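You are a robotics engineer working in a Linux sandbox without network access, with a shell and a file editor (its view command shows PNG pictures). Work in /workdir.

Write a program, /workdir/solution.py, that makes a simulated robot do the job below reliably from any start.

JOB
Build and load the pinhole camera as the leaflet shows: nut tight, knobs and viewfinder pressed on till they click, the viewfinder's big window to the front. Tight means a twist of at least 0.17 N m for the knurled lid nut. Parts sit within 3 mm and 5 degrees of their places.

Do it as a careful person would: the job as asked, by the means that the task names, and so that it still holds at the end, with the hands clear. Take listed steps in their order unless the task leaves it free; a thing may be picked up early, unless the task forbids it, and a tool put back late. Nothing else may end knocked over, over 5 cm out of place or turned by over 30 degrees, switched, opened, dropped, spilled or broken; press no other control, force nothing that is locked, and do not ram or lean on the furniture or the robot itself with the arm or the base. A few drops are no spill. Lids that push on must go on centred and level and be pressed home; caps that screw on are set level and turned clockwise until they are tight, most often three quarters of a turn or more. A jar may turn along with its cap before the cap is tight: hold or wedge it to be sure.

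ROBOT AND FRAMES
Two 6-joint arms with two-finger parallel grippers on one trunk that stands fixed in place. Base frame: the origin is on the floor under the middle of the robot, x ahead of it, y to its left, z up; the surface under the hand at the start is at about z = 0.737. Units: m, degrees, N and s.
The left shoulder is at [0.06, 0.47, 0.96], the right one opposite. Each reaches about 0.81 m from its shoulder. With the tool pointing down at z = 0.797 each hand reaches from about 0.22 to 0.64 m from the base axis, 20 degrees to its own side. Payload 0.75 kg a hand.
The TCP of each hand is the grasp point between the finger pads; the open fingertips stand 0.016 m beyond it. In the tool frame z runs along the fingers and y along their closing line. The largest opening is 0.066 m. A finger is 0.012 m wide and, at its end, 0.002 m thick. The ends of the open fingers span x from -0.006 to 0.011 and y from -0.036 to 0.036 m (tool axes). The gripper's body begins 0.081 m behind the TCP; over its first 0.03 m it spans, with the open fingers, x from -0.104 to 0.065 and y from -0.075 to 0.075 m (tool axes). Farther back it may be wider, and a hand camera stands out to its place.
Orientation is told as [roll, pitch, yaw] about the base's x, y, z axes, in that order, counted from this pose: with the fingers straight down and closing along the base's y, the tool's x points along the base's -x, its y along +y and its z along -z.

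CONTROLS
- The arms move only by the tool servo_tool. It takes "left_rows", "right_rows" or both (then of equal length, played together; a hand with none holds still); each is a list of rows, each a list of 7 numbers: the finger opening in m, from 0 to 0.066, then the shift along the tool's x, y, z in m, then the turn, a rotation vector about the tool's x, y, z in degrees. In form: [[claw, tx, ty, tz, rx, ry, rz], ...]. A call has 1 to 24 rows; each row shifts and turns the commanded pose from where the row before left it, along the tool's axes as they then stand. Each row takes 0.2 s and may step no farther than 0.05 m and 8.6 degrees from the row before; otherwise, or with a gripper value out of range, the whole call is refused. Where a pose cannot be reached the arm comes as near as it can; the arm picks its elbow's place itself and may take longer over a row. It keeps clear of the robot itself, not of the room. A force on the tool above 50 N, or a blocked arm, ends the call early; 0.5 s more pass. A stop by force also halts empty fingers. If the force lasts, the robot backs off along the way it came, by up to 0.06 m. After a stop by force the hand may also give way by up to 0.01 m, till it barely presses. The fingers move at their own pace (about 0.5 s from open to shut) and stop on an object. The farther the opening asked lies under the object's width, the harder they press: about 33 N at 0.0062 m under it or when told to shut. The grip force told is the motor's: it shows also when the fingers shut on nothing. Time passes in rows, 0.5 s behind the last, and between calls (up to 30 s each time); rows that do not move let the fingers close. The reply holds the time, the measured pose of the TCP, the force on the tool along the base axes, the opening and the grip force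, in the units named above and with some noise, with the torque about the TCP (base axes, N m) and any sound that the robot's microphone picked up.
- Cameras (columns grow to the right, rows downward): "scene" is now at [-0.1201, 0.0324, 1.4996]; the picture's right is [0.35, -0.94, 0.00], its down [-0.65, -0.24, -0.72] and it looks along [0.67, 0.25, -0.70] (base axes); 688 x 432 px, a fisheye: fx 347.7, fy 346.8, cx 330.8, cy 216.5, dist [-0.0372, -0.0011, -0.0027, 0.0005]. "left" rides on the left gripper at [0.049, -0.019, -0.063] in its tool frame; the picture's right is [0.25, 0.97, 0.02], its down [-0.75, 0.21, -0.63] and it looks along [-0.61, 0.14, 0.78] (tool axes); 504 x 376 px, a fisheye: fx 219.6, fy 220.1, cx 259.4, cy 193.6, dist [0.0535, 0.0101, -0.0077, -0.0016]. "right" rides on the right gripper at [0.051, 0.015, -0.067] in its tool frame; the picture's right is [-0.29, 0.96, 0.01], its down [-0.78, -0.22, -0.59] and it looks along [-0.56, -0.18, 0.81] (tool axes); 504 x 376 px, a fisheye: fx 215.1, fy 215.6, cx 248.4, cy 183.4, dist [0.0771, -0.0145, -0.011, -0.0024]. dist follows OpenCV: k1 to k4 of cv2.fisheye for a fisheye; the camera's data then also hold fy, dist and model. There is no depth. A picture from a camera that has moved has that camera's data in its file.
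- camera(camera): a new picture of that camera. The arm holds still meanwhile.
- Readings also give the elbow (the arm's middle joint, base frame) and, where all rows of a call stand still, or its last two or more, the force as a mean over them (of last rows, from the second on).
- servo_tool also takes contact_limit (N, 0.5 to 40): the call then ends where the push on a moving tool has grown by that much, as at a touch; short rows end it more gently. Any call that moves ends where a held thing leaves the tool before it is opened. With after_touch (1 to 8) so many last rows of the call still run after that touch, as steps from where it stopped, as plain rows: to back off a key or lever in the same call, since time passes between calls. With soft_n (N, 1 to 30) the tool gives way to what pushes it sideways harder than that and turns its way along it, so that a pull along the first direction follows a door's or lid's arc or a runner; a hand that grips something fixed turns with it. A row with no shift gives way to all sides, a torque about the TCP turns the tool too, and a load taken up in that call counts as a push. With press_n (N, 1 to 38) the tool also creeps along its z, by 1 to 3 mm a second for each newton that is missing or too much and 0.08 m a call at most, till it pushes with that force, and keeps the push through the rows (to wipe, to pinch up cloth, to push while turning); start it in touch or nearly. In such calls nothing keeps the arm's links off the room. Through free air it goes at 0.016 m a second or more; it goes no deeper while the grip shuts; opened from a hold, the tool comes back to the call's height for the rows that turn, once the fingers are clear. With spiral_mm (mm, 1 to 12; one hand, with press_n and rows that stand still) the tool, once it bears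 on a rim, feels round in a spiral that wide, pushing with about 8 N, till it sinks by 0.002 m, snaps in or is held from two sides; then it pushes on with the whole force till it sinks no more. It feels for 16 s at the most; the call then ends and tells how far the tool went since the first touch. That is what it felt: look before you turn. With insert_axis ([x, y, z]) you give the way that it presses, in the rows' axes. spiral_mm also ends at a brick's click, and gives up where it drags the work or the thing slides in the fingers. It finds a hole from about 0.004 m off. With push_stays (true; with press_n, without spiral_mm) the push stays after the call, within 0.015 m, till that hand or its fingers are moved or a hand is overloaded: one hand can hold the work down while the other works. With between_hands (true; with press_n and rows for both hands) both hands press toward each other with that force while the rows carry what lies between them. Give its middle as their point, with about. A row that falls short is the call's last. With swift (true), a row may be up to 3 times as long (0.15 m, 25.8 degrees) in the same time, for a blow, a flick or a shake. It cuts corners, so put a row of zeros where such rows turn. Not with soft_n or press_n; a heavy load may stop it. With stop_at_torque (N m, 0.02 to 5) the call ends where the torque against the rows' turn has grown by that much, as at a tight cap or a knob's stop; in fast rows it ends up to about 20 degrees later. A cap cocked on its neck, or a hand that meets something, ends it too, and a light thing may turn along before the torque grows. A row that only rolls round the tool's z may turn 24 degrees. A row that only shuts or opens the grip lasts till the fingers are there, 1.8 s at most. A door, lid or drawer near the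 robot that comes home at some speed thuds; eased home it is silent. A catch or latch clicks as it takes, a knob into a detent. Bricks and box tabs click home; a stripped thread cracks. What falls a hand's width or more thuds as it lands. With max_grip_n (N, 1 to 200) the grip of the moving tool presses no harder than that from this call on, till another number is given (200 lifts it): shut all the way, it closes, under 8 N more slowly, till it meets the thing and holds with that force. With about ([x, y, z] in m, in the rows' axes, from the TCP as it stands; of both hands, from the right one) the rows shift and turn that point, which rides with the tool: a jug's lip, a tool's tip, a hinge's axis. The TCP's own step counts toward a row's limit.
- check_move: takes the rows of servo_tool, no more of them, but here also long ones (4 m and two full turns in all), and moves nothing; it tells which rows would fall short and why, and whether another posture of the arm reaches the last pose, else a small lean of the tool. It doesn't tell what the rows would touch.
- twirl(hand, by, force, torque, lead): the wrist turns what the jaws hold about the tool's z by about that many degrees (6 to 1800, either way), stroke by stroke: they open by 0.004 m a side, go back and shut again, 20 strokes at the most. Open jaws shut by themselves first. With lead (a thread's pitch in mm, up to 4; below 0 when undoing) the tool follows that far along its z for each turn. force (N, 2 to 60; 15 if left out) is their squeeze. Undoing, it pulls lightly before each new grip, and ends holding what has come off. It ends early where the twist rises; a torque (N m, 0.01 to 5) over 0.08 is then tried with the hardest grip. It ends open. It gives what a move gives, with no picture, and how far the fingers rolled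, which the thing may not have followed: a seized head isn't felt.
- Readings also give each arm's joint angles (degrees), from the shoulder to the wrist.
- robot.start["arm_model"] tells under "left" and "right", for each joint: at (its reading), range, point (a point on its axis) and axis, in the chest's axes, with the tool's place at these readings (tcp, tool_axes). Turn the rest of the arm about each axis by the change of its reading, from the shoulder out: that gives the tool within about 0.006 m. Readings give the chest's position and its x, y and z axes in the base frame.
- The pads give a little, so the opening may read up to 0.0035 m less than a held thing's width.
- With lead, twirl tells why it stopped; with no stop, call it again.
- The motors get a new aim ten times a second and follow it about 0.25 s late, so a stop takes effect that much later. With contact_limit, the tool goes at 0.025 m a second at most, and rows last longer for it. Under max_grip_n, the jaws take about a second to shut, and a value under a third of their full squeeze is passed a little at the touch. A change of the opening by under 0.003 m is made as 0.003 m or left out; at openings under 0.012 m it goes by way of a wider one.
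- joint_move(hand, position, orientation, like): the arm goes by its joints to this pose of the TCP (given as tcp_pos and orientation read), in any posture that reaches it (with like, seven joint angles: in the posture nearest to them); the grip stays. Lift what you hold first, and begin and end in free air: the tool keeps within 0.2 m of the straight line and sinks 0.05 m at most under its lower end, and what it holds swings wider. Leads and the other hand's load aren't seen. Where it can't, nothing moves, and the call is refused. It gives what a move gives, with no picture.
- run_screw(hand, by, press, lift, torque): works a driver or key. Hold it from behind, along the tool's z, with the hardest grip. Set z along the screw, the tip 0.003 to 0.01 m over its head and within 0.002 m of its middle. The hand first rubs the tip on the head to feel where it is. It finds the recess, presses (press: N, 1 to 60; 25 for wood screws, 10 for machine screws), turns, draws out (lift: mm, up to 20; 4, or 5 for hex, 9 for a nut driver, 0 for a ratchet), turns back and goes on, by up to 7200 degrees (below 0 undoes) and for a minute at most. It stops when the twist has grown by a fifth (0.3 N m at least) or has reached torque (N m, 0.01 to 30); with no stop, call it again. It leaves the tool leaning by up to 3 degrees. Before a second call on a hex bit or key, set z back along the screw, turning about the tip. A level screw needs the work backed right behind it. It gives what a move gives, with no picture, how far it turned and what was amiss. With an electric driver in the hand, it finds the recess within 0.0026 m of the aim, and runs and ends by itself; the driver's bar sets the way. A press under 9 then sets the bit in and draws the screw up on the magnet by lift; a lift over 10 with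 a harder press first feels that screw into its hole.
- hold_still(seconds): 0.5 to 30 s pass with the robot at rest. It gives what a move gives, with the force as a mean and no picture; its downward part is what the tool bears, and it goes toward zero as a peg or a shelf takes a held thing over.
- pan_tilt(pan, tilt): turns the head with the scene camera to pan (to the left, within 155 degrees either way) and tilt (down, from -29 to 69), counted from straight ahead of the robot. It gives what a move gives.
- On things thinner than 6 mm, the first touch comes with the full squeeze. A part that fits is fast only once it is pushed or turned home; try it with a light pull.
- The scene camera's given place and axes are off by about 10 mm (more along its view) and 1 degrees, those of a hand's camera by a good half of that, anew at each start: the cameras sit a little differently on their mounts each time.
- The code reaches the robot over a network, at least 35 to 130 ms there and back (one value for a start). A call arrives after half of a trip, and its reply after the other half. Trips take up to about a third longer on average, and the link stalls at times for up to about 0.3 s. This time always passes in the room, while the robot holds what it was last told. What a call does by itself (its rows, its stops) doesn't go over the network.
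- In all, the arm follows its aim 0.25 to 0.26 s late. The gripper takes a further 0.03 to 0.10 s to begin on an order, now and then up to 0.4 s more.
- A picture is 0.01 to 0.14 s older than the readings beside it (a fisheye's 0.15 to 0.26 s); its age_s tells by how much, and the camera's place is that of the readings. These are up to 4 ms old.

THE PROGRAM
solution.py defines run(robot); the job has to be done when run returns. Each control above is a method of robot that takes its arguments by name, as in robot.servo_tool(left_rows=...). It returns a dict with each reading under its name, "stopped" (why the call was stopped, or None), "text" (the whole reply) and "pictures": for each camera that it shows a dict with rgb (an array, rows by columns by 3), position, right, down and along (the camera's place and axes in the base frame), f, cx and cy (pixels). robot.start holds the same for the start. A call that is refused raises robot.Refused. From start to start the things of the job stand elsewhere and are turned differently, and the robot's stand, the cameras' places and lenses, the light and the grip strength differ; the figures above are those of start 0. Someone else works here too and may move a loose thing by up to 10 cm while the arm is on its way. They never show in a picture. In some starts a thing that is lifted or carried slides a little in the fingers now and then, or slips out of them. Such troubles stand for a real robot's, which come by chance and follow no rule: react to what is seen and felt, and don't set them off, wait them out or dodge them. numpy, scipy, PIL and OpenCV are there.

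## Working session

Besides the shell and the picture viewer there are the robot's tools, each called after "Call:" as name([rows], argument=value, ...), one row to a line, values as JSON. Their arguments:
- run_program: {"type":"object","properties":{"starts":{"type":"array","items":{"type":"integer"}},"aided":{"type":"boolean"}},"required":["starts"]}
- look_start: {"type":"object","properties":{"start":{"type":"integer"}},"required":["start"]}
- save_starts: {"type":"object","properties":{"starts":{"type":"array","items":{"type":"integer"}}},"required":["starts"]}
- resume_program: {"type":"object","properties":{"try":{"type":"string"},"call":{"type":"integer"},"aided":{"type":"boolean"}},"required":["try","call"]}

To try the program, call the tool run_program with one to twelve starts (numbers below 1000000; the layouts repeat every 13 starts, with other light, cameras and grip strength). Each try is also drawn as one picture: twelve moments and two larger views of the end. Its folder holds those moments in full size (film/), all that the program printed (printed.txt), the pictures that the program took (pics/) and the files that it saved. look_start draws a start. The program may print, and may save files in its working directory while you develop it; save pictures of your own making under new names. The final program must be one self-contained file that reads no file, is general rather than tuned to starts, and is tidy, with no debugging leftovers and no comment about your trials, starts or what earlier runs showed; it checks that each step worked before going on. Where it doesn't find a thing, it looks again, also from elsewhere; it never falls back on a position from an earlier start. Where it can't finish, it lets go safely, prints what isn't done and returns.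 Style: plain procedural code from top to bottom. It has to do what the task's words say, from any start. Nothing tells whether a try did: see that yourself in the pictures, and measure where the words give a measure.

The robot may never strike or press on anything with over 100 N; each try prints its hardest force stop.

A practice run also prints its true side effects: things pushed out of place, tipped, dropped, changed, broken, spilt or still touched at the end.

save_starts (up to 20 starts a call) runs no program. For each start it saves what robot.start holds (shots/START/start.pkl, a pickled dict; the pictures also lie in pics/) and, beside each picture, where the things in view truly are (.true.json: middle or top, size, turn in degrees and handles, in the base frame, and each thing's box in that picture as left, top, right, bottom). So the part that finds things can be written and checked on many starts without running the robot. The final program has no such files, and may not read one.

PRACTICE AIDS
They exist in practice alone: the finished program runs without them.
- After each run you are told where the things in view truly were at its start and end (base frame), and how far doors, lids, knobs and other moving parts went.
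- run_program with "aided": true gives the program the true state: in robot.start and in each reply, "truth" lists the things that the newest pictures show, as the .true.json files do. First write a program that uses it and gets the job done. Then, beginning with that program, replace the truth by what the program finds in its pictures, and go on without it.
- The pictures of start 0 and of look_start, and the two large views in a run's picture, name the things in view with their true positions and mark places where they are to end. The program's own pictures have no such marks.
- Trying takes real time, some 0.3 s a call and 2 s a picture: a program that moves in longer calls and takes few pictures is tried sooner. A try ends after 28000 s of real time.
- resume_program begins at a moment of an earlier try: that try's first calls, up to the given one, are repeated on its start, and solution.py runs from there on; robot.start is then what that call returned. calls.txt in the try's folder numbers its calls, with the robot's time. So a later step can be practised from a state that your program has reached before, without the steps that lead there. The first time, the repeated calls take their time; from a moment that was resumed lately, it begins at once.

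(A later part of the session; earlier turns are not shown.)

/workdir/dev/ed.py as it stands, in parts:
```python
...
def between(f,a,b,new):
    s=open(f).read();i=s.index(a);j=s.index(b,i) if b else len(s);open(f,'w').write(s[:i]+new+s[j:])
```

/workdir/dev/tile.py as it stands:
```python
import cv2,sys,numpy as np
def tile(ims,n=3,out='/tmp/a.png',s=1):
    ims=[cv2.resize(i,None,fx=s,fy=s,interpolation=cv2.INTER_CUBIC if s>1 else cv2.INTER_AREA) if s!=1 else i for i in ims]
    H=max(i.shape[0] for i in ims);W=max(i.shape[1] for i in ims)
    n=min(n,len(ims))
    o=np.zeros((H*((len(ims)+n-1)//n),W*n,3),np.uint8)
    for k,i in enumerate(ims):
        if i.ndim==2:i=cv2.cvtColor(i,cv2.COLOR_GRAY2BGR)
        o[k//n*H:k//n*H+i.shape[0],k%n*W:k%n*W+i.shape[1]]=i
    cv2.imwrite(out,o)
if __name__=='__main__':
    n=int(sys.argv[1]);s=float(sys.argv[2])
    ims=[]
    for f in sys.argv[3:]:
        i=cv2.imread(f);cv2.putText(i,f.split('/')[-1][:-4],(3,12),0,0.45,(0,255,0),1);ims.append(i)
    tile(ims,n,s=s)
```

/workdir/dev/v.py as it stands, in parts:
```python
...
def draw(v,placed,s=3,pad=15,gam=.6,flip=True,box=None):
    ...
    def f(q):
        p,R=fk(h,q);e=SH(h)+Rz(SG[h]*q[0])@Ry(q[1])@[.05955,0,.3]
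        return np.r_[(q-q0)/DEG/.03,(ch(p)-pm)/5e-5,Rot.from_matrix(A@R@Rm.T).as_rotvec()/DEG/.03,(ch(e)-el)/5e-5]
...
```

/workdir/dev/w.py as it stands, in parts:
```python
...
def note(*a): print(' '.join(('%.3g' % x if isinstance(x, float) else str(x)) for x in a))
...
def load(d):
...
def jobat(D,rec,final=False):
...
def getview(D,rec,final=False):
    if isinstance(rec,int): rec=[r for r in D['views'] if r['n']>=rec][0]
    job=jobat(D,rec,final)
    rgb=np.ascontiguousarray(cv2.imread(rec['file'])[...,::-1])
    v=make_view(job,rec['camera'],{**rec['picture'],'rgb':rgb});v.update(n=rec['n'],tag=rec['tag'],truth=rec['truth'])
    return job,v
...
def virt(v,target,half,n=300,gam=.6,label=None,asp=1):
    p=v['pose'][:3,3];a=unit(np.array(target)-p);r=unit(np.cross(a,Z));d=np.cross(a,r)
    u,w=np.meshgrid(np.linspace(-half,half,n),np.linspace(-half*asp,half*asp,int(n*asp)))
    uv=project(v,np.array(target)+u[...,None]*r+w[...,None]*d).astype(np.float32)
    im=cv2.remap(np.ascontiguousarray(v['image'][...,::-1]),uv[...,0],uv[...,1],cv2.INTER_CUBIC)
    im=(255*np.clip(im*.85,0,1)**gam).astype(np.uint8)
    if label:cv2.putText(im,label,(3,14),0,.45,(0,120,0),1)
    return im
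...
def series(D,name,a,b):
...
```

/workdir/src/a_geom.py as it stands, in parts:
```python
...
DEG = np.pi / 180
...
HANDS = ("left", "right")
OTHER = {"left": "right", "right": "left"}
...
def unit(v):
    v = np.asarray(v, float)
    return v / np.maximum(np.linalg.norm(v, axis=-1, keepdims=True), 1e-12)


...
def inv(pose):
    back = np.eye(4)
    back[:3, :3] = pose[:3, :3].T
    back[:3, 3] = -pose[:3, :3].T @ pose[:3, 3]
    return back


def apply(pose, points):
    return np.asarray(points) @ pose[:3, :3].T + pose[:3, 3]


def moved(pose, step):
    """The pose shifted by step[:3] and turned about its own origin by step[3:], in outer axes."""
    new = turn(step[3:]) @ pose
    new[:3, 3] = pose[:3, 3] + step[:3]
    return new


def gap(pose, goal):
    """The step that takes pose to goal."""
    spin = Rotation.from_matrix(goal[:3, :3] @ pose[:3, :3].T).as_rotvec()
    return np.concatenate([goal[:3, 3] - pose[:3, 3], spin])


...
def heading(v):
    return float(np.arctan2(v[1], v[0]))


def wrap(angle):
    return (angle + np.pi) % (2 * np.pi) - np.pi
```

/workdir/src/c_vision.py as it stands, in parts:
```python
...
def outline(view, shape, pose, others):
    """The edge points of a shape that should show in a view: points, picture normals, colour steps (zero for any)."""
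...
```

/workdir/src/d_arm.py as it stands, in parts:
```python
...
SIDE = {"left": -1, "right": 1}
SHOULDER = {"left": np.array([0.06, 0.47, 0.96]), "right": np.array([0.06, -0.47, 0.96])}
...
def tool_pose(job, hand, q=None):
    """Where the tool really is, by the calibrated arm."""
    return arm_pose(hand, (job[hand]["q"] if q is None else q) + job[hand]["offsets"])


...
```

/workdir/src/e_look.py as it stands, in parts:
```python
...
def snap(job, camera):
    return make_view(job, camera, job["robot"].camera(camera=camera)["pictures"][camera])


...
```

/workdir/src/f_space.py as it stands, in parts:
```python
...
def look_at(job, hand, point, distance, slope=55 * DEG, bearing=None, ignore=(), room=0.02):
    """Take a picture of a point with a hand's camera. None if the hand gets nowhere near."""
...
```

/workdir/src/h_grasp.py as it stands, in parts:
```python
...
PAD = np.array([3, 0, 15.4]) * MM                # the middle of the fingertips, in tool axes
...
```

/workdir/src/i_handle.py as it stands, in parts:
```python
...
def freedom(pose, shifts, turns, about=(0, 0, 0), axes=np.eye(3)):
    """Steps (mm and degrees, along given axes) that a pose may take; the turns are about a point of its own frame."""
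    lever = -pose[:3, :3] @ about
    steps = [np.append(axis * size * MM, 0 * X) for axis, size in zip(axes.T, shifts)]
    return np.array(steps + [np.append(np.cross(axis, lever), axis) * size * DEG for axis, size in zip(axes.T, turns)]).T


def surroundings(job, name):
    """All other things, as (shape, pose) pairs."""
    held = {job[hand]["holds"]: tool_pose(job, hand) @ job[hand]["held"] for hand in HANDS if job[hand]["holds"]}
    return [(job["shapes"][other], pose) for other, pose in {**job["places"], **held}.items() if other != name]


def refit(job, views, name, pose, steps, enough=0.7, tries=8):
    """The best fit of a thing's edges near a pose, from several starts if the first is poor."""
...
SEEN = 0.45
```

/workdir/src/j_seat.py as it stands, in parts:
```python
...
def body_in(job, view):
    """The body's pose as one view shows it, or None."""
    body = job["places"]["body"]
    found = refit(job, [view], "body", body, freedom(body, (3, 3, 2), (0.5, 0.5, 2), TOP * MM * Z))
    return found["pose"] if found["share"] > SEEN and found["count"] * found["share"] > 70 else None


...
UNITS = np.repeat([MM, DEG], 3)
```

```bash
cd /workdir && cat runs/026_start11/pics/$(ls runs/026_start11/pics | grep left.json | tail -1) | head -c 600; echo; cat dev/ed.py; cat src/c_vision.py | sed -n 60,163p
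```

```text
{"position": [0.4476, 0.0674, 0.9267], "right": [-0.7794, 0.2331, 0.5816], "down": [0.0015, 0.9289, -0.3704], "along": [-0.6266, -0.2878, -0.7243], "f": 211.4, "cx": 254.2, "cy": 185.0, "fy": 211.9, "dist": [0.0692, 0.0132, -0.0069, -0.0009], "model": "fisheye", "age_s": 0.216}
import os;os.chdir('/workdir')
def sub(f,*pairs):
    s=open(f).read()
    for a,b in zip(pairs[::2],pairs[1::2]):
        assert a in s,(f,a); s=s.replace(a,b)
    open(f,'w').write(s)
def between(f,a,b,new):
    s=open(f).read();i=s.index(a);j=s.index(b,i) if b else len(s);open(f,'w').write(s[:i]+new+s[j:])
    """Distance, paint and number of the nearest of several (shape, pose) pairs at each pixel."""
    eye, ways = view["pose"][:3, 3], rays(view, pixels)
    depth = np.full(len(ways), np.inf)
    paint = np.zeros(len(ways), int)
    owner = np.full(len(ways), -1)
    for number, (shape, pose) in enumerate(placed):
        middle = apply(pose, shape["middle"]) - eye
        close = np.flatnonzero(middle @ middle - (ways @ middle) ** 2 < shape["radius"] ** 2)
        if len(close):
            d, p = cast(shape, apply(inv(pose), eye), ways[close] @ pose[:3, :3])
            nearer = d < depth[close]
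            depth[close[nearer]], paint[close[nearer]], owner[close[nearer]] = d[nearer], p[nearer], number
    return depth, paint, owner


# ---------------------------------------------------------------- fitting a shape to the edges in a picture

def outline(view, shape, pose, others):
    """The edge points of a shape that should show in a view: points, picture normals, colour steps (zero for any)."""
    eye = apply(inv(pose), view["pose"][:3, 3])
    points, along = [shape["edge_points"]], [shape["edge_ways"]]
    for axis, low, high, _ in shape["solids"]:
        centre, radius = (low[:2] + high[:2]) / 2, (high[0] - low[0]) / 2
        away = length(eye[:2] - centre)
        heights = np.arange(low[2] + shape["spacing"] / 2, high[2], shape["spacing"])
        if axis == 2 and away > radius and len(heights):
            for sign in (-1, 1):
                a = heading(eye[:2] - centre) + sign * np.arccos(radius / away)
                points.append(np.append(centre + radius * np.array([np.cos(a), np.sin(a)]), 0) + heights[:, None] * Z)
                along.append(np.tile(Z, (len(heights), 1)))
    points, along = np.vstack(points), np.vstack(along)
    pixels = project(view, apply(pose, points))
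    normals = unit(project(view, apply(pose, points + 1e-4 * along)) - pixels)[:, ::-1] * (1, -1)
    fingers = ndimage.map_coordinates(view["fingers"], pixels.T[::-1], order=0, cval=np.inf)
    free = (sample(view["free"], pixels) > 0.99) & (fingers > np.linalg.norm(points - eye, axis=1) + 3 * MM)
    points, pixels, normals = points[free], pixels[free], normals[free]
    n = len(points)
    probes = np.vstack([pixels + k * normals for k in (-0.02, 0.02, -1.3, 1.3)])
    depth, paint, _ = (a.reshape(4, n) for a in cast_all(view, [(shape, pose), *others], probes))
    own = np.abs(depth[:2].min(0) - np.linalg.norm(points - eye, axis=1)) < 0.7 * MM
    step = COLOURS[paint[1]] - COLOURS[paint[0]]
    unknown = np.isin(paint[:2], GLOSSY).any(0) & ((np.linalg.norm(step, axis=1) < 0.62) | (paint[:2] == 0).any(0))
    unknown |= np.isfinite(fingers[free]) | ((paint[:2] == 0).sum(0) == 1) & ~in_work_area(on_level(view, pixels, view["table"]))
    shows = own & (unknown | (np.linalg.norm(step, axis=1) > 0.12)) & (paint[0] == paint[2]) & (paint[1] == paint[3])
    return points[shows], normals[shows], np.where(unknown[:, None], 0, step)[shows]


def edge_peaks(view, pixels, normals, steps, reach):
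    """Along each normal, the places (in pixels) and strengths of colour steps like the expected one."""
    offsets = np.arange(-reach - 1.5, reach + 1.75, 0.5)
    path = pixels[:, None] + offsets[:, None] * normals[:, None]
    sideways = (normals[:, ::-1] * (1, -1))[:, None]
    colour = sum(sample(view["image"], path + k * sideways) for k in (-1.2, 0, 1.2)) / 3
    slope = colour[:, 4:] + colour[:, 3:-1] - colour[:, 1:-3] - colour[:, :-4]
    size, whole = np.linalg.norm(steps, axis=1)[:, None], np.linalg.norm(slope, axis=2) + 1e-6
    match = np.where(size > 0, np.einsum("nkc,nc->nk", slope, steps) / np.maximum(size, 1e-6), whole)
    alike = np.clip(match / whole, 0, 1)[:, 1:-1]
    before, here, after = match[:, :-2], match[:, 1:-1], match[:, 2:]
    peak = (here > before) & (here >= after) & (sample(view["free"], path)[:, 3:-3] > 0.99)
    place = offsets[3:-3] + np.clip(0.25 * (after - before) / np.maximum(2 * here - before - after, 1e-9), -0.25, 0.25)
    strength = np.clip(np.where(size > 0, (here - 0.04) / (0.6 * size + 1e-6), (here - 0.07) / 0.2), 0, 1) * alike ** 2 * peak
    best = np.argsort(-strength, axis=1)[:, :4]
    return np.take_along_axis(place, best, 1), np.take_along_axis(strength, best, 1)


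def measure_edges(view, shape, pose, others, reach):
    """For each point of the outline: the edges near it, their strengths, and how it moves with the pose."""
    points, normals, steps = outline(view, shape, pose, others)
    if not len(points):
        return np.zeros((0, 4)), np.zeros((0, 4)), np.zeros((0, 6))
    world = apply(pose, points)
    pixels = project(view, world)
    pull = np.column_stack([np.sum((project(view, world + 1e-5 * e) - pixels) * normals, 1) / 1e-5 for e in (X, Y, Z)])
    return *edge_peaks(view, pixels, normals, steps, reach), np.hstack([pull, np.cross(world - pose[:3, 3], pull)])


def fit_edges(views, shape, pose, freedom, others=(), reaches=(8, 4, 2), centre=None):
    """Fit a shape's pose to views. The columns of freedom are the steps (one sigma each) it may take from centre.

    Gives the pose, the share of the outline that was found, and the information matrix of the fit."""
    centre = pose if centre is None else centre
    amount = np.linalg.lstsq(freedom, gap(centre, pose), rcond=None)[0]
    found = {"pose": pose, "share": 0.0, "count": 0, "information": np.zeros((6, 6))}
    for reach in reaches:
        place, strength, full = (np.vstack(a) for a in zip(*(measure_edges(v, shape, pose, others, reach) for v in views)))
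        if len(place) < 12:
            return {**found, "share": 0.0}
        slopes = full @ freedom
        worth = min(1.0, 150 / len(place)) / EDGE_NOISE ** 2
        change = np.zeros(len(amount))
        for width in reach * np.array([0.8, 0.6, 0.45, 0.35, 0.3, 0.3]):
            miss = place - (slopes @ change)[:, None]
            vote = strength * np.exp(-0.5 * (miss / width) ** 2)
            total = vote.sum(1)
            target = (vote * place).sum(1) / (total + 1e-9)
            weight = total / (total + 0.3) * worth / max(1.0, width) ** 2
            normal_matrix = slopes.T @ (slopes * weight[:, None]) + np.eye(len(amount))
            change = np.linalg.solve(normal_matrix, slopes.T @ (weight * target) - amount)
        amount = amount + change
        pose = moved(centre, freedom @ amount)
        miss = place - (slopes @ change)[:, None]
        hit = (np.minimum(2.5 * strength, 1) * np.exp(-0.5 * (miss / (0.8 if len(views) == 1 else 1.2)) ** 2)).max(1)
        found = {"pose": pose, "share": float(hit.mean()), "count": len(place), "information": full.T @ (full * weight[:, None])}
    return found
```

```bash
cd /workdir && python3 - <<'E'
exec(open('dev/ed.py').read())
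between('dev/w.py',"        fs=sorted(glob.glob(d+'/pics/*_%s.png'%c)","    return D","""        fs=sorted(glob.glob(d+'/pics/*_%s.png'%c),key=lambda f:int(os.path.basename(f).split('_')[0]))
        js=[json.load(open(f[:-3]+'json')) if os.path.exists(f[:-3]+'json') else None for f in fs];k=0
        for r in D['views']:
            if r['camera']==c:
                m=[i for i,j in enumerate(js) if j and all(j.get(x)==(list(r['picture'][x]) if x!='age_s' else r['picture'].get(x)) for x in('position','along','age_s'))]
                r['file']=fs[m[-1]] if m else fs[min(k+(r['n']>0),len(fs)-1)];k+=r['n']>0
""")
between('src/j_seat.py','def sight(job','def tool_for','''def against_body(job, hand, views):
    """Place the body by some views, and shift each view so that it agrees with that place. Needs two views that show it."""
    before = job["places"]["body"]
    seen = [(view, body) for view in views if view for body in [body_in(job, view)] if body is not None]
    if len(seen) < 2:
        return []
    weights = [10 if view["camera"] == hand else 1 for view, _ in seen]
    job["places"]["body"] = moved(before, np.average([gap(before, body) for _, body in seen], 0, weights))
    return [{**view, "pose": job["places"]["body"] @ inv(body) @ view["pose"]} for view, body in seen]


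def sight(job, hand, point):
    """Measure how the held part lies against the body, in two pictures that the other hand takes from different sides."""
    arm, other = job[hand], OTHER[hand]
    outward = heading(point - SHOULDER[other])
    now = heading(point - apply(tool_pose(job, other), job[other]["mount"][:3, 3]))
    bearings = sorted((outward + SIDE[other] * side * DEG for side in (-10, 70)), key=lambda bearing: abs(wrap(bearing - now)))
    views = [snap(job, hand)] if arm["width"] > 0.012 else []
    views += [look_at(job, other, point, 0.15, 30 * DEG, bearing, ("body",), 0.016) for bearing in bearings]
    views = against_body(job, hand, views)
    if not views:
        note("  sight: too few views")
        return False
    tool = tool_pose(job, hand)
    steps = freedom(tool @ arm["held"], (2, 2, 2), (2.5, 3, 1), apply(inv(arm["held"]), PAD), tool[:3, :3])
    found = refit(job, views, arm["holds"], tool @ arm["held"], steps, 0.65, 16)
    note("  sight", len(views), found["share"], gap(arm["held"], inv(tool) @ found["pose"]) / UNITS)
    if found["share"] > SEEN:
        arm["held"] = inv(tool) @ found["pose"]
    return found["share"] > SEEN


''')
E
python3 - <<'E'
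import glob,re,collections
import numpy as np
np.set_printoptions(suppress=True,precision=1,linewidth=200)
S=collections.defaultdict(list)
for d in sorted(glob.glob('/workdir/runs/02[456]_*')):
    L=open(d+'/notes.txt').read().split('\n')
    for i,l in enumerate(L):
        m=re.match(r'\d+\s+seat (.*) (left|right)',l)
        if m:name=m.group(1).replace('second ','')
        m=re.match(r'(\d+)\s+sight (\d) (\S+) \[(.*?)\]',l)
        if m:
            x=np.array(m.group(4).split(),float);second='entered' in L[i+1]
            S[name,second].append((d[-11:].replace('start','').strip('/'),int(m.group(1)),int(m.group(2)),float(m.group(3)),x))
for k,v in S.items():
    a=np.abs([x[4] for x in v]);print(k,len(v),'share',np.percentile([x[3] for x in v],[0,50]).round(2),'med',np.median(a,0),'90%',np.percentile(a,90,0))
    for x in v:
        if (np.abs(x[4][:3]).max()>(2 if k[1] else 3) or np.abs(x[4][3:]).max()>(3.5 if k[1] else 6)) and x[0]!='026_8':print('      ',x)
E
```

```text
('mask', False) 22 share [0.7 0.8] med [0.5 0.6 0.8 0.3 0.3 0.1] 90% [1.  1.5 2.1 0.8 0.6 0.3]
       ('024_6', 149, 2, 0.696, array([ 0.9, -0.4,  5.2,  0.1,  0.4, -0.1]))
       ('025_1', 186, 2, 0.661, array([-0.8, -4.8, -1.6,  3.4, -0.3, -0.1]))
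       ('026_1', 209, 2, 0.655, array([-0.3,  0.8,  5.5, -0.3,  0.6, -0.1]))
('mask', True) 22 share [0.6 0.8] med [0.6 0.5 0.3 0.4 0.5 0.1] 90% [3.7 1.1 0.9 1.1 2.9 0.3]
       ('024_0', 193, 2, 0.684, array([-5.1, -0.8, -0.9,  0.7, -4.9,  0.8]))
       ('025_1', 203, 2, 0.637, array([-0.6,  2.2,  0.2, -1.2, -1.2, -0.3]))
       ('025_12', 169, 2, 0.757, array([-6.7, -1.5, -0.8,  2.1, -6.2,  0.2]))
       ('025_4', 183, 2, 0.768, array([-4. ,  1.1, -0.1, -1.4, -3.1, -0.1]))
('plate', False) 21 share [0.7 0.8] med [0.6 0.7 1.2 0.2 0.4 0.9] 90% [1.4 1.1 3.  0.5 0.7 1.6]
       ('024_5', 213, 2, 0.857, array([ 1.6, -1.6,  5. , -0.2,  0.7,  0.7]))
       ('025_1', 242, 2, 0.778, array([-0.3, -0.5, -3.9, -0.1, -0.6,  1.6]))
       ('025_4', 260, 2, 0.808, array([-1.3,  0.5,  3. , -0.3,  0.3,  1. ]))
('plate', True) 21 share [0.7 0.8] med [0.5 0.3 0.4 0.3 0.5 0.3] 90% [1.1 0.7 0.7 0.7 1.1 0.5]
('shutter', False) 22 share [0.7 0.9] med [0.4 0.6 1.2 0.3 0.4 0.3] 90% [1.  1.2 2.6 0.5 1.  0.8]
       ('024_5', 310, 2, 0.947, array([ 0.6, -0.8, -4.2, -0.9,  0.9, -0.5]))
       ('025_1', 330, 2, 0.745, array([ 0.4, -1.1, -5.9,  0.2,  0.4, -0.6]))
('shutter', True) 21 share [0.6 0.8] med [0.6 0.4 1.1 0.4 0.7 0.4] 90% [1.3 1.2 2.3 0.8 1.4 1. ]
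       ('024_5', 331, 2, 0.793, array([-0.3, -0.1,  2.7,  0.6, -0.8,  0.1]))
       ('024_6', 277, 2, 0.73, array([-0.8,  1.4, -2.1, -1. , -1.6, -0.9]))
       ('024_6', 302, 2, 0.716, array([-0.4, -0.3,  3.1, -0.2, -0.9, -0.4]))
       ('025_11', 290, 2, 0.74, array([-0.3,  0.9,  2. , -0.8, -0.3, -0.7]))
       ('025_3', 316, 2, 0.791, array([-0.6,  0.3,  2.2, -0.7, -1.2, -0.3]))
       ('025_4', 331, 2, 0.769, array([-2.1,  0.5, -0.7, -0.1, -2. , -0.2]))
       ('026_3', 348, 2, 0.796, array([-0.2, -0.4,  2.3,  0.2, -1.1,  0.2]))
('film', False) 26 share [0.7 0.8] med [0.4 0.6 0.4 0.6 0.3 0. ] 90% [1.7 1.3 1.4 1.2 1.3 0.1]
       ('025_12', 410, 3, 0.766, array([-7. , -1.5,  1.3,  1.9, -6.6, -0. ]))
('film', True) 25 share [0.8 0.9] med [0.6 0.2 0.4 0.2 0.6 0. ] 90% [5.9 0.7 1.2 0.6 5.5 0. ]
       ('025_0', 379, 3, 0.897, array([-6.3, -0.3,  0. ,  0.4, -6. , -0. ]))
       ('025_0', 432, 3, 0.861, array([-10.4,   0.2,  -1.4,  -0.3,  -9.9,  -0. ]))
       ('025_0', 475, 3, 0.857, array([ 1.6,  1.7, -2.3, -1.3,  1. , -0. ]))
       ('026_0', 474, 3, 0.877, array([-5.3, -0.1, -0.8,  0.1, -4.6, -0. ]))
       ('026_0', 532, 3, 0.846, array([-12.4,   0.8,  -1.3,  -0.7, -11.7,   0. ]))
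       ('026_2', 394, 3, 0.902, array([-2.1,  0.1, -0.1,  0. , -2.1,  0. ]))
('spool', False) 21 share [0.7 0.8] med [0.5 0.6 0.3 0.4 0.2 0. ] 90% [2.4 1.4 1.6 1.1 0.6 0.1]
       ('024_6', 411, 3, 0.869, array([-6.2,  0.5, -1.4, -0.2, -0.1,  0. ]))
('spool', True) 20 share [0.7 0.8] med [0.3 0.2 0.3 0.1 0.4 0. ] 90% [1.3 0.4 0.8 0.7 1.3 0. ]
('lid', False) 33 share [0.8 0.9] med [0.5 0.8 0.9 0.4 0.7 0.4] 90% [1.2 1.5 2.4 0.8 1.9 0.9]
       ('025_11', 472, 2, 0.851, array([-0.8,  0.2,  3.4, -0.2, -4.5, -0.1]))
('lid', True) 33 share [0.7 0.8] med [0.5 0.8 0.6 0.4 0.3 0.3] 90% [1.3 1.6 2.  0.7 1.2 0.9]
       ('024_0', 553, 2, 0.908, array([ 2.2, -1.5, -0.2,  0.8,  1. , -0.4]))
       ('024_5', 627, 2, 0.849, array([-0.3, -1.2, -2. ,  0.5,  0.5, -0.3]))
       ('024_5', 850, 2, 0.781, array([-0.7, -2.9, -2.2,  1.2,  1.2, -1.9]))
       ('024_5', 886, 2, 0.806, array([-0.8, -0.9, -2.4,  1. ,  0.7, -1.2]))
       ('024_5', 1021, 2, 0.83, array([-0.5, -1.6, -2.4,  0.7, -0. , -0.1]))
       ('024_6', 518, 2, 0.848, array([-0.6, -2.5, -0. ,  0.1, -1.8,  1.4]))
('nut', False) 16 share [0.6 0.7] med [0.5 0.2 0.8 0.7 0.8 0. ] 90% [1.  0.7 2.5 1.4 1.8 0. ]
       ('024_6', 546, 3, 0.611, array([ 1.1, -3.1, -2.2,  1.1,  2.3, -0. ]))
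       ('025_3', 553, 3, 0.727, array([ 0.7, -0.2,  4.1, -0.4,  1.6,  0. ]))
('nut', True) 16 share [0.7 0.7] med [0.3 0.2 0.2 0.6 0.3 0. ] 90% [0.9 0.6 0.8 1.3 1.  0. ]
       ('024_6', 580, 3, 0.659, array([-1.4,  4.2,  4.8, -1.1, -0.6,  0. ]))
('knob', False) 32 share [0.7 0.8] med [0.5 0.3 0.9 0.7 0.6 0. ] 90% [1.7 1.9 2.2 2.3 2.3 0. ]
       ('024_6', 800, 3, 0.742, array([-0. , -3.7, -0.6,  1.7, -0.9, -0.1]))
       ('024_6', 883, 3, 0.78, array([ 1.3, -5.5, -2.2,  4.6,  0.5,  0. ]))
('knob', True) 32 share [0.8 0.9] med [0.8 0.3 0.2 0.7 1.2 0. ] 90% [1.7 1.2 2.2 1.7 3.1 0. ]
       ('024_6', 826, 3, 0.851, array([ 0.8,  4.3,  3.3, -0.7,  2.7,  0. ]))
       ('024_6', 874, 3, 0.83, array([-1.7,  5.1,  2.4, -4.1, -0.1, -0. ]))
       ('024_6', 906, 3, 0.858, array([-1.8,  3.6,  1.9,  0. , -1.6, -0. ]))
       ('025_0', 1044, 3, 0.824, array([-1. , -0.2,  2.2,  0.7, -4.7,  0. ]))
       ('025_8', 810, 3, 0.918, array([-1.9, -0.1,  0.3,  0.4, -4.6,  0. ]))
       ('026_2', 1017, 3, 0.839, array([-2.3, -0.5, -1.7,  0.7, -2.6, -0. ]))
('finder', False) 14 share [0.7 0.8] med [0.5 0.4 1.1 1.6 1.7 0.8] 90% [2.1 1.9 2.3 3.2 4.1 2.4]
('finder', True) 13 share [0.7 0.8] med [0.3 0.3 0.4 0.5 1.2 0.7] 90% [ 5.2  2.2  2.   5.1 11.4  2. ]
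```

```bash
cd /workdir && grep -n "def draw" -A12 dev/v.py | head -30; cat >> dev/w.py <<'E'
def sight_views(D,n):
    recs=[r for r in D['views'] if r['n']<=n][-3:]
    job=jobat(D,recs[-1]);hand=[h for h in HANDS if job[h]['holds']][0]
    recs=[r for r in recs if np.abs(r['job'][hand]['q']-job[hand]['q']).max()<.15*DEG and r['n']>n-14]
    return job,hand,[getview(D,r)[1] for r in recs]
def overlay(v,target,half,placed,n=400,label=None):
    im=virt(v,target,half,n,label=label)
    p=v['pose'][:3,3];a=unit(np.array(target)-p);r=unit(np.cross(a,Z));d=np.cross(a,r)
    for (shape,pose,others),col in zip(placed,((0,255,0),(0,0,255),(255,0,0))):
        for w in apply(pose,outline(v,shape,pose,others)[0]):
            w=p+(w-p)*((target-p)@a)/((w-p)@a)-target
            cv2.circle(im,(int((w@r/half+1)*n/2),int((w@d/half+1)*n/2)),1,col,-1)
    return im
E
cat > /tmp/t.py <<'E'
exec(open('/workdir/dev/w.py').read())
D=load('026_8');ims=[]
for n in (1085,1115):
    job,hand,views=sight_views(D,n);arm=job[hand]
    views=against_body(job,hand,views);tool=tool_pose(job,hand);P=tool@arm['held']
    steps = freedom(P, (2, 2, 2), (2.5, 3, 1), apply(inv(arm["held"]), PAD), tool[:3, :3])
    f=refit(job,views,'finder',P,steps,.65,16);g=refit(job,views,'finder',P,steps*.25,.65,1)
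    print(f['share'],f['count'],gap(P,f['pose'])/UNITS,g['share'],gap(P,g['pose'])/UNITS)
    o=surroundings(job,'finder');sh=job['shapes']['finder']
    ims+=[overlay(v,apply(P,.01*Z),.025,[(sh,P,o),(sh,f['pose'],o)],300) for v in views]
tile(ims)
E
python3 /tmp/t.py
```

```text
18:def draw(v,placed,s=3,pad=15,gam=.6,flip=True,box=None):
19-    im=(255*(v['rgb'][...,::-1]/255.)**gam).astype(np.uint8);U=[]
20-    im=cv2.resize(im,None,fx=s,fy=s,interpolation=cv2.INTER_CUBIC)
21-    for k,(sh,T) in enumerate(placed):
22-        p,n,st=outline(v,sh,T,[o for j,o in enumerate(placed) if j!=k]);u=project(v,apply(T,p));U.append(u)
23-        for a in u: cv2.circle(im,tuple(np.round(((a+.5)*s-.5)*16).astype(int)),10,[(0,255,0),(255,0,255),(255,255,0),(0,0,255)][k%4],-1,cv2.LINE_AA,4)
24-    if box is not None: a,b=np.array(box[:2])*s,np.array(box[2:])*s;im=im[a[1]:b[1],a[0]:b[0]]
25-    elif pad is not None and len(U[0]):
26-        a=np.maximum((U[0].min(0)-pad)*s,0).astype(int);b=((U[0].max(0)+pad)*s).astype(int);im=im[a[1]:b[1],a[0]:b[0]]
27-    return np.ascontiguousarray(im[::-1,::-1] if flip and v['rgb'].shape[1]<600 else im)
28-def tpose(r,h): p,R=pose(r,h);return frame(*R.T,p)
29-def loadrun(d):
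30-    L=pickle.load(open(d+'/log.pkl','rb'));V=[]
0.8291536426035296 170 [  4.1   -4.79  -1.96 -11.5  -10.44   0.87] 0.8195072554425433 [-0.19 -0.1  -0.19  0.84 -1.44 -0.17]
0.7841491501769965 198 [ 0.53  1.99 -1.66  4.95  2.21 -0.63] 0.7196672003444311 [ 2.44  2.05 -0.72  1.83  0.82 -0.07]
```

View /tmp/a.png

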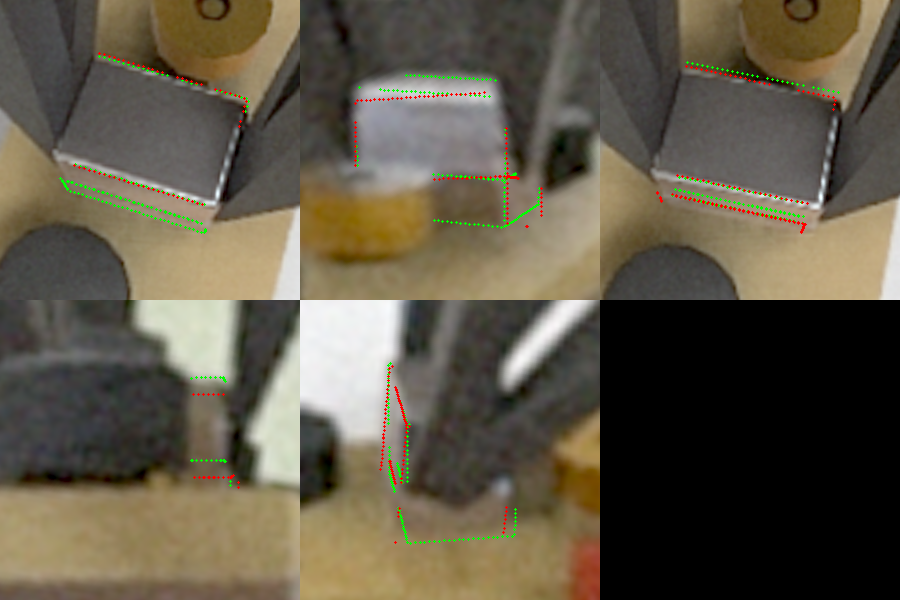

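```bash
cd /workdir && ./n 026_0 417 586 'rub|lower' | cut -c1-150; ./n 026_8 372 499 'rub|lower' | cut -c1-150; cat > /tmp/t.py <<'E'
exec(open('/workdir/dev/w.py').read())
np.set_printoptions(precision=0)
D=load('026_0')
series(D,'film',440,474)
E
python3 /tmp/t.py | sed 's/yaw [-0-9]* //g'
```

```text
417 place body 0.757 786 [0.1 0 0] [0 0 -0.1]
417 FITTED shutter TRUE off [0 -0.3 0] yaw 0 tilt 0
417 fetch film left 1.12 14.9
424 place film 0.873 421 [1.2 0.2 -0.7] [-0.1 -0.1 0]
435 down 0.455 [-0.8 0]
437 closed film 25.3 26.5 [1 -1.4 0.3]
438 seat film left True 0.015
447 sight 3 0.805 [0.2 -0.7 -0.1 1.1 0.2 -0.1] body [-0.9 1.2 0.1]
451 hover 5.8 [-0.1 0 0 0.2 -0.3 0]
465 hover 6.56 [-0.3 0.1 0 0.1 0 0]
474 sight 3 0.877 [-5.3 -0.1 -0.8 0.1 -4.6 0] body [-0.1 0 0.1]
474 entered [3.3 0.6 69.5 1 -4 0.4] [69.9]
483 sight 3 0.802 [-1.8 0.5 0.5 -0.6 -1.9 0] body [-0.2 0 0]
491 hover 6.02 [0 -0.1 0 0.1 0.1 0.4]
505 hover 3.92 [0 0.3 0 -0.1 0.1 0.3]
519 hover 3.52 [-0.1 0.1 0 -0.1 0.2 0.1]
532 sight 3 0.846 [-12.4 0.8 -1.3 -0.7 -11.7 0] body [0.6 0.1 -0.2]
532 entered [6.1 2.7 70.1 3.7 -9.8 2] [69.9]
543 sight 3 0.788 [-0.4 0.5 0.1 -0.5 -0.7 0] body [0 -0.3 0]
547 hover 4.56 [-0.2 -0.8 0 0.3 0 -0.2]
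555 sight 3 0.88 [-1.1 -0.2 -1.1 0.3 -1 0] body [0.1 -0.3 -0.2]
555 entered [-1.2 -0.5 59.3 -1.1 0.3 0.5] [69.9]
569 STRAINED left [-0.9 -6.8 -4.3]
573 place body 0.813 648 [0.8 0.5 -0.3] [0 0 -0.6]
586 place body 0.851 653 [0.3 0.3 0.3] [0.1 -0.1 -0.1]
586 FITTED film TRUE off [1 -1.2 0] yaw 91 tilt 0
586 fetch spool left 1.04 14.9
372 place body 0.87 677 [0 0.2 -0.2] [0.1 -0.1 0.1]
372 FITTED film TRUE off [0.5 0.7 0.4] yaw 169 tilt 0
372 fetch spool left 0.839 7.42
379 place spool 0.985 366 [0.3 -0.8 1.4] [-0.1 -0.1 0]
385 down -0.618 [0 -0.9]
387 closed spool 22.4 24.8 [-0.6 -1.5 -0.5]
388 seat spool left True 0.015
398 sight 3 0.829 [-0.2 -1.4 0.1 1.1 -0.1 0] body [-0.8 0.1 0]
403 hover 4.12 [0.1 0.1 0 0.3 -0.5 -0.3]
417 hover 5.42 [-0.3 -0.3 0 -0.1 0.1 -0.2]
431 hover 3.37 [-0.1 -0.1 0 0.1 -0.1 0]
453 sight 3 0.796 [7.5 2.3 -1.6 -2.2 7.5 0.1] body [0 0.4 0.1]
470 hover 5.16 [-1.3 -1.2 0 -0.3 0.2 0.2]
479 sight 3 0.758 [-0.6 -0.2 -0.2 0.1 -0.7 0] body [-0.9 1.4 -0.4]
479 entered [-0.8 -1.2 60.4 -1.2 0.1 1.6] [65.5]
491 place body 0.88 389 [0.3 -0.8 0.1] [0 -0.1 0]
499 place body 0.911 361 [-0.1 -0.1 -0.1] [-0.1 -0.1 -0.1]
499 FITTED spool TRUE off [-0.9 1.3 0.4] yaw -143 tilt 0
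499 fetch lid right 0.423 0.136
440 [ 2.  1. 81.] tilt 1; 448 [ 1.  3. 77.] tilt 1; 449 [ 0.  1. 75.] tilt 1; 451 [ 1. -0. 75.] tilt 1; 452 [-0. -2. 70.] tilt 1; 453 [-1. -2. 69.] tilt 2; 454 [-0. -2. 69.] tilt 2; 455 [-0. -1. 69.] tilt 2; 456 [ 0.  0. 69.] tilt 2; 457 [-0. -1. 69.] tilt 2; 458 [ 0.  0. 69.] tilt 2; 459 [-0. -1. 69.] tilt 2; 460 [-0. -1. 69.] tilt 2; 461 [ 1. -1. 69.] tilt 2; 462 [-0. -1. 69.] tilt 2; 463 [-2. -0. 75.] tilt 2; 464 [ 2. -0. 80.] tilt 3; 465 [ 3.  2. 78.] tilt 3; 466 [ 1.  1. 69.] tilt 2; 467 [ 0.  0. 69.] tilt 4; 468 [ 0.  1. 69.] tilt 4; 473 [ 1.  1. 69.] tilt 4; 
```

```bash
cd /workdir && cat > dev/rubs.py <<'E'
import glob,re,collections,sys
S=collections.defaultdict(list)
for d in sorted(sum([glob.glob('/workdir/runs/%s_*'%r) for r in sys.argv[1:]],[])):
    cur=None;on=False
    for l in open(d+'/notes.txt'):
        w=l.split()
        if w[1]=='seat' and cur is None:name=w[3] if w[2]=='second' else w[2];cur=[]
        if w[1]=='hover':cur.append(0);on=True
        elif w[1]=='rub' and on:cur[-1]+=1
        elif w[1]!='REPLY':on=False
        if w[1]=='FITTED':S[name].append('+'.join(map(str,cur)));cur=None
for k,v in S.items():print(k,' '.join(v))
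E
python3 dev/rubs.py 025 026
```

```text
mask 1 1 1 2 4+1 1 1 2 2 3 1 2 1 1 1 3 4
plate 1 1 4 2 1 2 1 1 3 2 2 1+11+2 2 1 1 1 2
shutter 2+1 1+2 3+2 1+2 1+1 9+2 1+1 2+1+7+2 1+2 7+1 2+7 1+2 1+1 1+2 1+2 1+1
film 11+2+11+10+11+5+2 1 1 11+11+11+1 2 1 1 4 1 11+2+11+11+6+1 11+1+1 1 1 1 1 1
spool 1 2+3 3 5 1 1 1 2 1 1 1 1 2 1 1 11+11+11+2
lid 3+1 1+1 1+1 1+1 1+1 1+2 1+1 1+1 1+5 3+6+2+1 1+3 2+1 2+1 1+3 1+1 1+1
nut 1 1 1 1 4 1 1 1 1 2 1 2 1 1
knob 7 2 2 1 2 2 2 1 1 1 1 11+11+1 2 4+1 1 2 1 2+1+3 2 2 1 1+1
finder 3 1 2 3 4 3 2
```

```bash
cd /workdir && for f in runs/0[12]*/notes.txt; do grep -H -B3 "left the tool\|LOST" $f | grep "closed\|left the tool\|LOST" | sed 's/runs.//; s/.notes.txt./ /; s/the commanded.*//' | cut -c1-130; done; ./n 026_1 247 300 | cut -c1-170; ./n 025_4 215 255 | cut -c1-150 | head -20
```

```text
021_start1 230   REPLY servo_tool {'stopped in row 19 (right hand)': 'the held thing left the tool; 
025_start10 845   REPLY servo_tool {'stopped in row 4 (right hand)': 'the held thing left the tool; 
025_start10 904   REPLY servo_tool {'stopped in row 3 (right hand)': 'the held thing left the tool; 
025_start10 1185   REPLY servo_tool {'stopped in row 4 (right hand)': 'the held thing left the tool; 
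025_start12 526   closed lid 5.4 6.83 [1.07 0.56 0.85]
025_start12 528   REPLY servo_tool {'stopped in row 6 (right hand)': 'the held thing left the tool; 
025_start12 529 LOST lid
025_start4 216   closed plate 1.1 1.7 [1.58 0.02 0.04]
025_start4 217   REPLY servo_tool {'stopped in row 7 (left hand)': 'the held thing left the tool; 
025_start4 218 LOST plate
025_start4 822   REPLY servo_tool {'stopped in row 4 (right hand)': 'the held thing left the tool; 
025_start4 832   REPLY servo_tool {'stopped in row 1 (right hand)': 'the held thing left the tool; 
025_start4 937   REPLY servo_tool {'stopped in row 3 (right hand)': 'the held thing left the tool; 
026_start0 799   closed nut 22.3 23.3 [-0.05  1.82 -0.02]
026_start0 801   REPLY servo_tool {'stopped in row 6 (right hand)': 'the held thing left the tool; 
026_start0 802 LOST nut
026_start1 270   closed plate 0 1.59 [-1.43 -0.39 -0.14]
026_start1 271 LOST plate
026_start2 114   closed body 5.1 6.38 [-0.62  0.53 -0.43]
026_start2 117   REPLY servo_tool {'stopped in row 4 (right hand)': 'the held thing left the tool; 
026_start2 118 LOST body
026_start4 117   closed body 5.3 6.4 [-0.35 -0.56 -0.1 ]
026_start4 120   REPLY servo_tool {'stopped in row 6 (left hand)': 'the held thing left the tool; 
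026_start4 121 LOST body
247 place body 0.923 557 [-0.3 0.1 0.1] [-0.1 0.1 0]
247 FITTED mask TRUE off [-0.3 0.1 0.5] yaw -180 tilt 0
247 fetch plate left 0.633 0.562
254 place slide holder 0.853 337 [-7.2 -0.6 0.5] [0.3 0.1 0.1]
254 place plate 0.909 316 [16.1 -2 -4.5] [-0.5 -3 0]
257 STRAINED left [-0.3 -6.9 -2.4]
258 STRAINED left [-0.3 -6.7 -3.6]
258 down 11.3 [0.5 0]
261 fetch plate left 0.635 0.65
265 place slide holder 0.825 349 [-3.8 0.3 -0.1] [-0.2 -0.2 0]
265 place plate 0.913 343 [19.5 -3.2 -2.2] [-0.3 -3.2 2.6]
268 down 0.377 [0.6 -0.2]
270 closed plate 0 1.59 [-1.4 -0.4 -0.1]
271 LOST plate
293 place slide holder 0.857 299 [19.9 -3.4 -0.6] [-0.8 -0.3 -0.1]
293 nests slide holder ['plate'] [104.6 0]
293 survey [] []
293 fetch plate left 0.651 1.04
297 place slide holder 0.957 361 [-0.2 0.8 0.5] [1 0.1 0.1]
297 place plate 0.843 319 [0.8 -0.8 -3.7] [-0.2 -0.5 5.1]
216 closed plate 1.1 1.7 [1.6 0 0]
217 REPLY servo_tool {'stopped in row 7 (left hand)': 'the held thing left the tool; the commanded pose is now the measured one'}
218 STRAINED left [-0.3 0.1 -0.3]
218 LOST plate
238 place slide holder 0.833 289 [-0.8 -0.8 -0.3] [0.5 -0.5 4.7]
238 nests slide holder ['plate'] [0 60.8]
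238 survey [] []
238 fetch plate ('left', 0.75, 5)
242 place slide holder 0.93 358 [1.1 0.5 0.4] [-0.2 0.5 0.1]
242 place plate 0.753 341 [-0.7 3.2 0.9] [4.7 -2 -6.3]
248 down 0.551 [-0.1 0.3]
250 closed plate 1.1 1.7 [0.9 -0.7 0.8]
251 seat plate left True 0.018
```

```bash
cd /workdir && grep -n "def set_scale" -A22 src/e_look.py; grep "place slide holder" runs/026_start*/notes.txt | sed 's/runs.026_start//; s/.notes.txt./ /; s/place slide holder//' | awk '{printf "%s; ", $0}' | sed 's/  */ /g' | cut -c1-2600; cat > /tmp/t.py <<'E'
exec(open('/workdir/dev/w.py').read())
D=load('026_1');ims=[]
for r in [r for r in D['views'] if r['n']<=254][-2:]:
    job,v=getview(D,r)
    ims.append(draw(v,[(job['shapes'][n],job['places'][n]) for n in ('slide holder','plate','shutter')],2,30))
tile(ims)
E
python3 /tmp/t.py
```

```text
157:def set_scale(job, scale):
158-    """Make all shapes at the kit's size; the body's includes the parts fitted on its outside."""
159-    body = SOLIDS["body"] + [(axis, np.add(low, SEATS[name][0]), np.add(high, SEATS[name][0]), paint)
160-                             for name in job["fitted"] if name not in INSIDE for axis, low, high, paint in SOLIDS[name]]
161-    job.update(scale=scale, shapes={name: make_shape(solids, scale) for name, solids in {**SOLIDS, "body": body}.items()})
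162-    job["shapes"]["leaflet"] = make_shape(box(-510, 510, -10, 30, -10, 735, "print"), job["leaflet"][3])
163-
164-
165-TABLE = 0.74
166-UNKNOWN_HEIGHT = 0.075          # the arms keep this far over the table while they search it
167-
168-
169-def new_job(robot):
170-    """Everything that the program knows about the robot and the kit."""
171-    job = {"robot": robot, "table": TABLE, "leaflet": (0.8, 0, 0, 0.42), "calibration": np.zeros(26), "sightings": [],
172-           "unknown_height": UNKNOWN_HEIGHT, "stand": 0, "places": {}, "fitted": [], "sounds": [], "dice": np.random.default_rng(0)}
173-    set_scale(job, 1.0)
174-    for hand in HANDS:
175-        job[hand] = {"offsets": np.zeros(6), "mount": np.eye(4), "fingers_seen": False, "claw": OPEN, "holds": None,
176-                     "lead": -SAG, "play": PLAY, "way": np.zeros(6)}
177-    take_reading(job, robot.start)
178-    for hand in HANDS:
179-        view = make_view(job, hand, robot.start["pictures"][hand])
0 68 0.823 182 [-18.46 -9.97 0.09] [ 0.24 -0.35 0.22]; 0 219 0.703 299 [16.72 6.59 1.75] [ 0.23 -1.08 -0.42]; 0 227 0.924 201 [ 4.8 4.03 -1.44] [-0.62 1.28 0.11]; 0 300 0.728 278 [-0.04 -0.12 -0.74] [ 0.74 -0.66 0.2 ]; 0 308 0.931 355 [1.4 0.12 0.67] [-0.68 1.18 -0.61]; 0 358 0.888 499 [ 0.26 -0.32 0.12] [0.06 0.19 0.06]; 1 92 0.755 279 [ 0.08 0.16 -0.38] [ 0.16 -0.7 -0.15]; 1 182 0.955 226 [ 1.49 0.78 -1.75] [-0.36 0.99 0.31]; 1 254 0.853 337 [-7.21 -0.61 0.46] [0.27 0.13 0.1 ]; 1 265 0.825 349 [-3.76 0.32 -0.11] [-0.25 -0.21 0.02]; 1 293 0.857 299 [19.87 -3.37 -0.64] [-0.82 -0.26 -0.08]; 1 297 0.957 361 [-0.18 0.81 0.5 ] [0.96 0.08 0.11]; 1 400 0.907 483 [ 0.88 -0.2 0.13] [0.05 0.12 0.1 ]; 11 59 0.779 287 [-1.29 -0.22 1.11] [ 0.39 -0.58 -0.11]; 11 166 0.99 188 [ 1.3 -0.93 0.7 ] [-0.13 0.41 0.17]; 11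 221 0.953 354 [ 1.61 -0.2 -0.28] [-0.15 -0.08 0.2 ]; 11 284 0.908 484 [-0.27 -0.19 0.26] [-0.06 0.23 0.1 ]; 2 58 0.753 248 [-2.51 -1.33 1.3 ] [-0.77 -0.32 -1.05]; 2 190 0.96 324 [ 2.11 1.77 -2.19] [0.38 0.84 0.76]; 2 242 0.946 426 [-0.27 -0.14 0.12] [-0.14 0.14 0.03]; 2 291 0.911 437 [ 0.07 -0.6 0.21] [ 0.23 -0.13 0.03]; 3 56 0.817 287 [ 0.5 -0.1 0.02] [ 0.04 -0.32 0.19]; 3 208 0.928 342 [-2.21 0.99 0.94] [-0.15 0.13 0. ]; 3 254 0.969 456 [ 0.36 -0.21 -0.22] [-0.17 0.06 0.13]; 3 311 0.946 505 [-0.19 -0.2 -0.08] [0.16 0.14 0.08]; 4 56 0.782 297 [-0.13 0.12 -0.55] [ 0.46 -0.53 -0.09]; 7 55 0.746 296 [ 0.01 0.04 -0.36] [-0.14 -0.65 0.16]; 7 190 0.964 305 [-0.13 -0.76 -0.15] [-0.01 0.31 -0.15]; 7 249 0.973 432 [0.87 0.18 0.23] [-0. 0.22 -0. ]; 7 319 0.912 501 [ 1.28 -0.04 0.27] [-0.18 -0.09 0.23]; 8 59 0.688 287 [-0.4 -0.48 -0.09] [-0.75 -0.74 0.7 ]; 8 144 0.977 358 [ 1.04 -0.57 0.67] [ 0.65 0.73 -0.4 ]; 8 193 0.973 438 [ 0.29 0.11 -0.23] [0.28 0.3 0.21]; 8 247 0.941 506 [-1.81 0.47 0.25] [-0.15 0.05 0.29]; 
```

View /tmp/a.png

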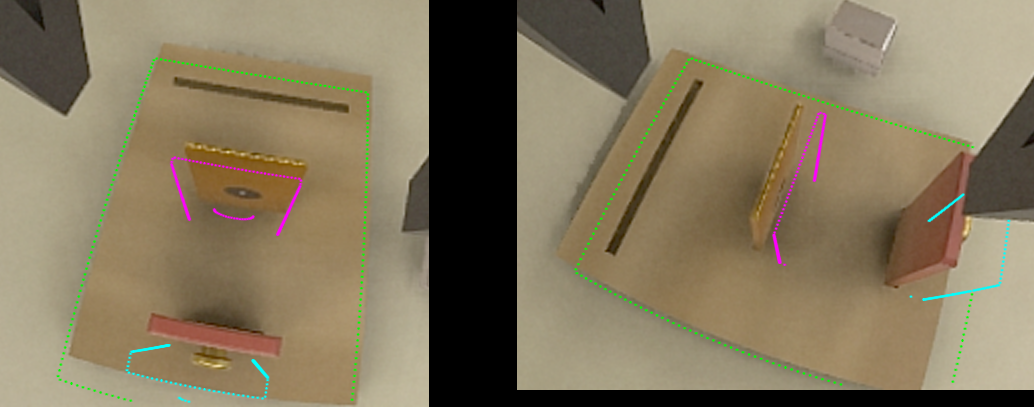

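```bash
cd /workdir && cat > dev/holders.py <<'E'
import pickle,glob,sys
import numpy as np
for d in sorted(sum([glob.glob('/workdir/runs/%s_*'%r) for r in sys.argv[1:]],[])):
    D=pickle.load(open(d+'/dev.pkl','rb'));last={};out=[]
    for k,_,_,r in D['calls']:
        for t in r.get('truth') or []:
            if 'holder' in t['name'] or 'leaflet' in t['name']:
                c=np.array(t['centre']);p=last.setdefault(t['name'],(k,c,t['yaw']))
                if np.abs(c-p[1]).max()>.0025: out.append('%s %d-%d %s'%(t['name'][:8],p[0],k,((c-p[1])*1000).round().astype(int)));last[t['name']]=(k,c,t['yaw'])
                else: last[t['name']]=(k,)+p[1:]
    if out:print(d[-11:],'; '.join(out))
E
python3 dev/holders.py 026; ./n 026_1 176 210 | cut -c1-150
```

```text
/026_start1 slide ho 199-200 [ 9 -3  0]
/026_start2 knob hol 942-943 [4 1 0]
182 place slide holder 0.955 226 [1.5 0.8 -1.8] [-0.4 1 0.3]
182 place mask 0.865 550 [-0.7 0.1 -1.8] [0.3 0.6 0.2]
197 down -0.278 [0.3 -0.4]
199 closed mask 1.9 2.99 [0.4 -1.6 1.4]
201 came along 0.99 36 0.798 28.7
201 seat mask left True 0.027
209 sight 2 0.655 [-0.3 0.8 5.5 -0.3 0.6 -0.1] body [1.2 -0.5 0]
```

```bash
cd /workdir && grep -ho "'heard': '[^']*'" runs/0[12]*/notes.txt | sort | uniq -c; grep "forget" runs/02[3456]*/notes.txt | sed 's/runs.//; s/.notes.txt./ /; s/start//; s/forget//' | tr -s ' ' | tr '\n' ';'; python3 - <<'E'
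import pickle,glob,sys
import numpy as np
print()
for d in sorted(glob.glob('/workdir/runs/02[456]_*')):
    D=pickle.load(open(d+'/dev.pkl','rb'));last={};out=[]
    for k,_,_,r in D['calls']:
        for t in r.get('truth') or []:
            if 'knob' in t['name'] and 'holder' not in t['name']: continue
            c=np.array(t['centre']);p=last.get(t['name'])
            if p and np.abs(c-p[1])[:2].max()>.015 and abs(c[2]-p[1][2])<.002:
                ws=[x[3].get(h+'_grip_width',1) for x in D['calls'][p[0]-1:k] for h in('left','right')]
                if min(ws)>.064: out.append('%s %d-%d %s y%d'%(t['name'][-8:],p[0],k,((c-p[1])[:2]*1000).round().astype(int),t['yaw']-p[2]))
            last[t['name']]=(k,c,t['yaw'])
    print(d[-11:].replace('start',''),'; '.join(out),end=' | ')
E
```

```text
     42 'heard': 'snap'
      1 'heard': 'thud'
      1 'heard': 'thud, thud'
025_0 1056 second knob None;025_0 1081 second knob None;025_0 1105 second knob None;025_0 1132 second knob None;025_11 778 second knob None;025_11 801 second knob None;025_11 825 second knob None;025_11 850 second knob None;025_2 91 second knob None;025_2 113 body None;025_3 705 second knob None;025_3 728 second knob None;025_3 751 second knob None;025_3 773 second knob None;025_4 1155 second knob None;025_4 1178 second knob None;025_4 1199 second knob None;025_7 84 lid None;025_8 820 second knob None;025_8 844 second knob None;025_8 866 second knob None;025_8 888 second knob None;026_0 198 mask None;026_0 276 plate slide holder;026_0 828 nut None;026_11 347 film None;026_3 135 body None;
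/024_0  | /024_5  | /024_6  | /025_0  | /025_1 era body 117-118 [-68  23] y1 | 025_10 era body 12-13 [-4 51] y1 | 025_11  | 025_12  | /025_2  | /025_3  | /025_4  | /025_7 mera lid 80-81 [-31  72] y1 | /025_8 era body 112-113 [  0 -71] y-1 | /025_9  | /026_0  | /026_1 era body 28-29 [26 93] y1 | 026_11  | /026_2  | /026_3  | /026_4  | /026_7  | /026_8  | 
```

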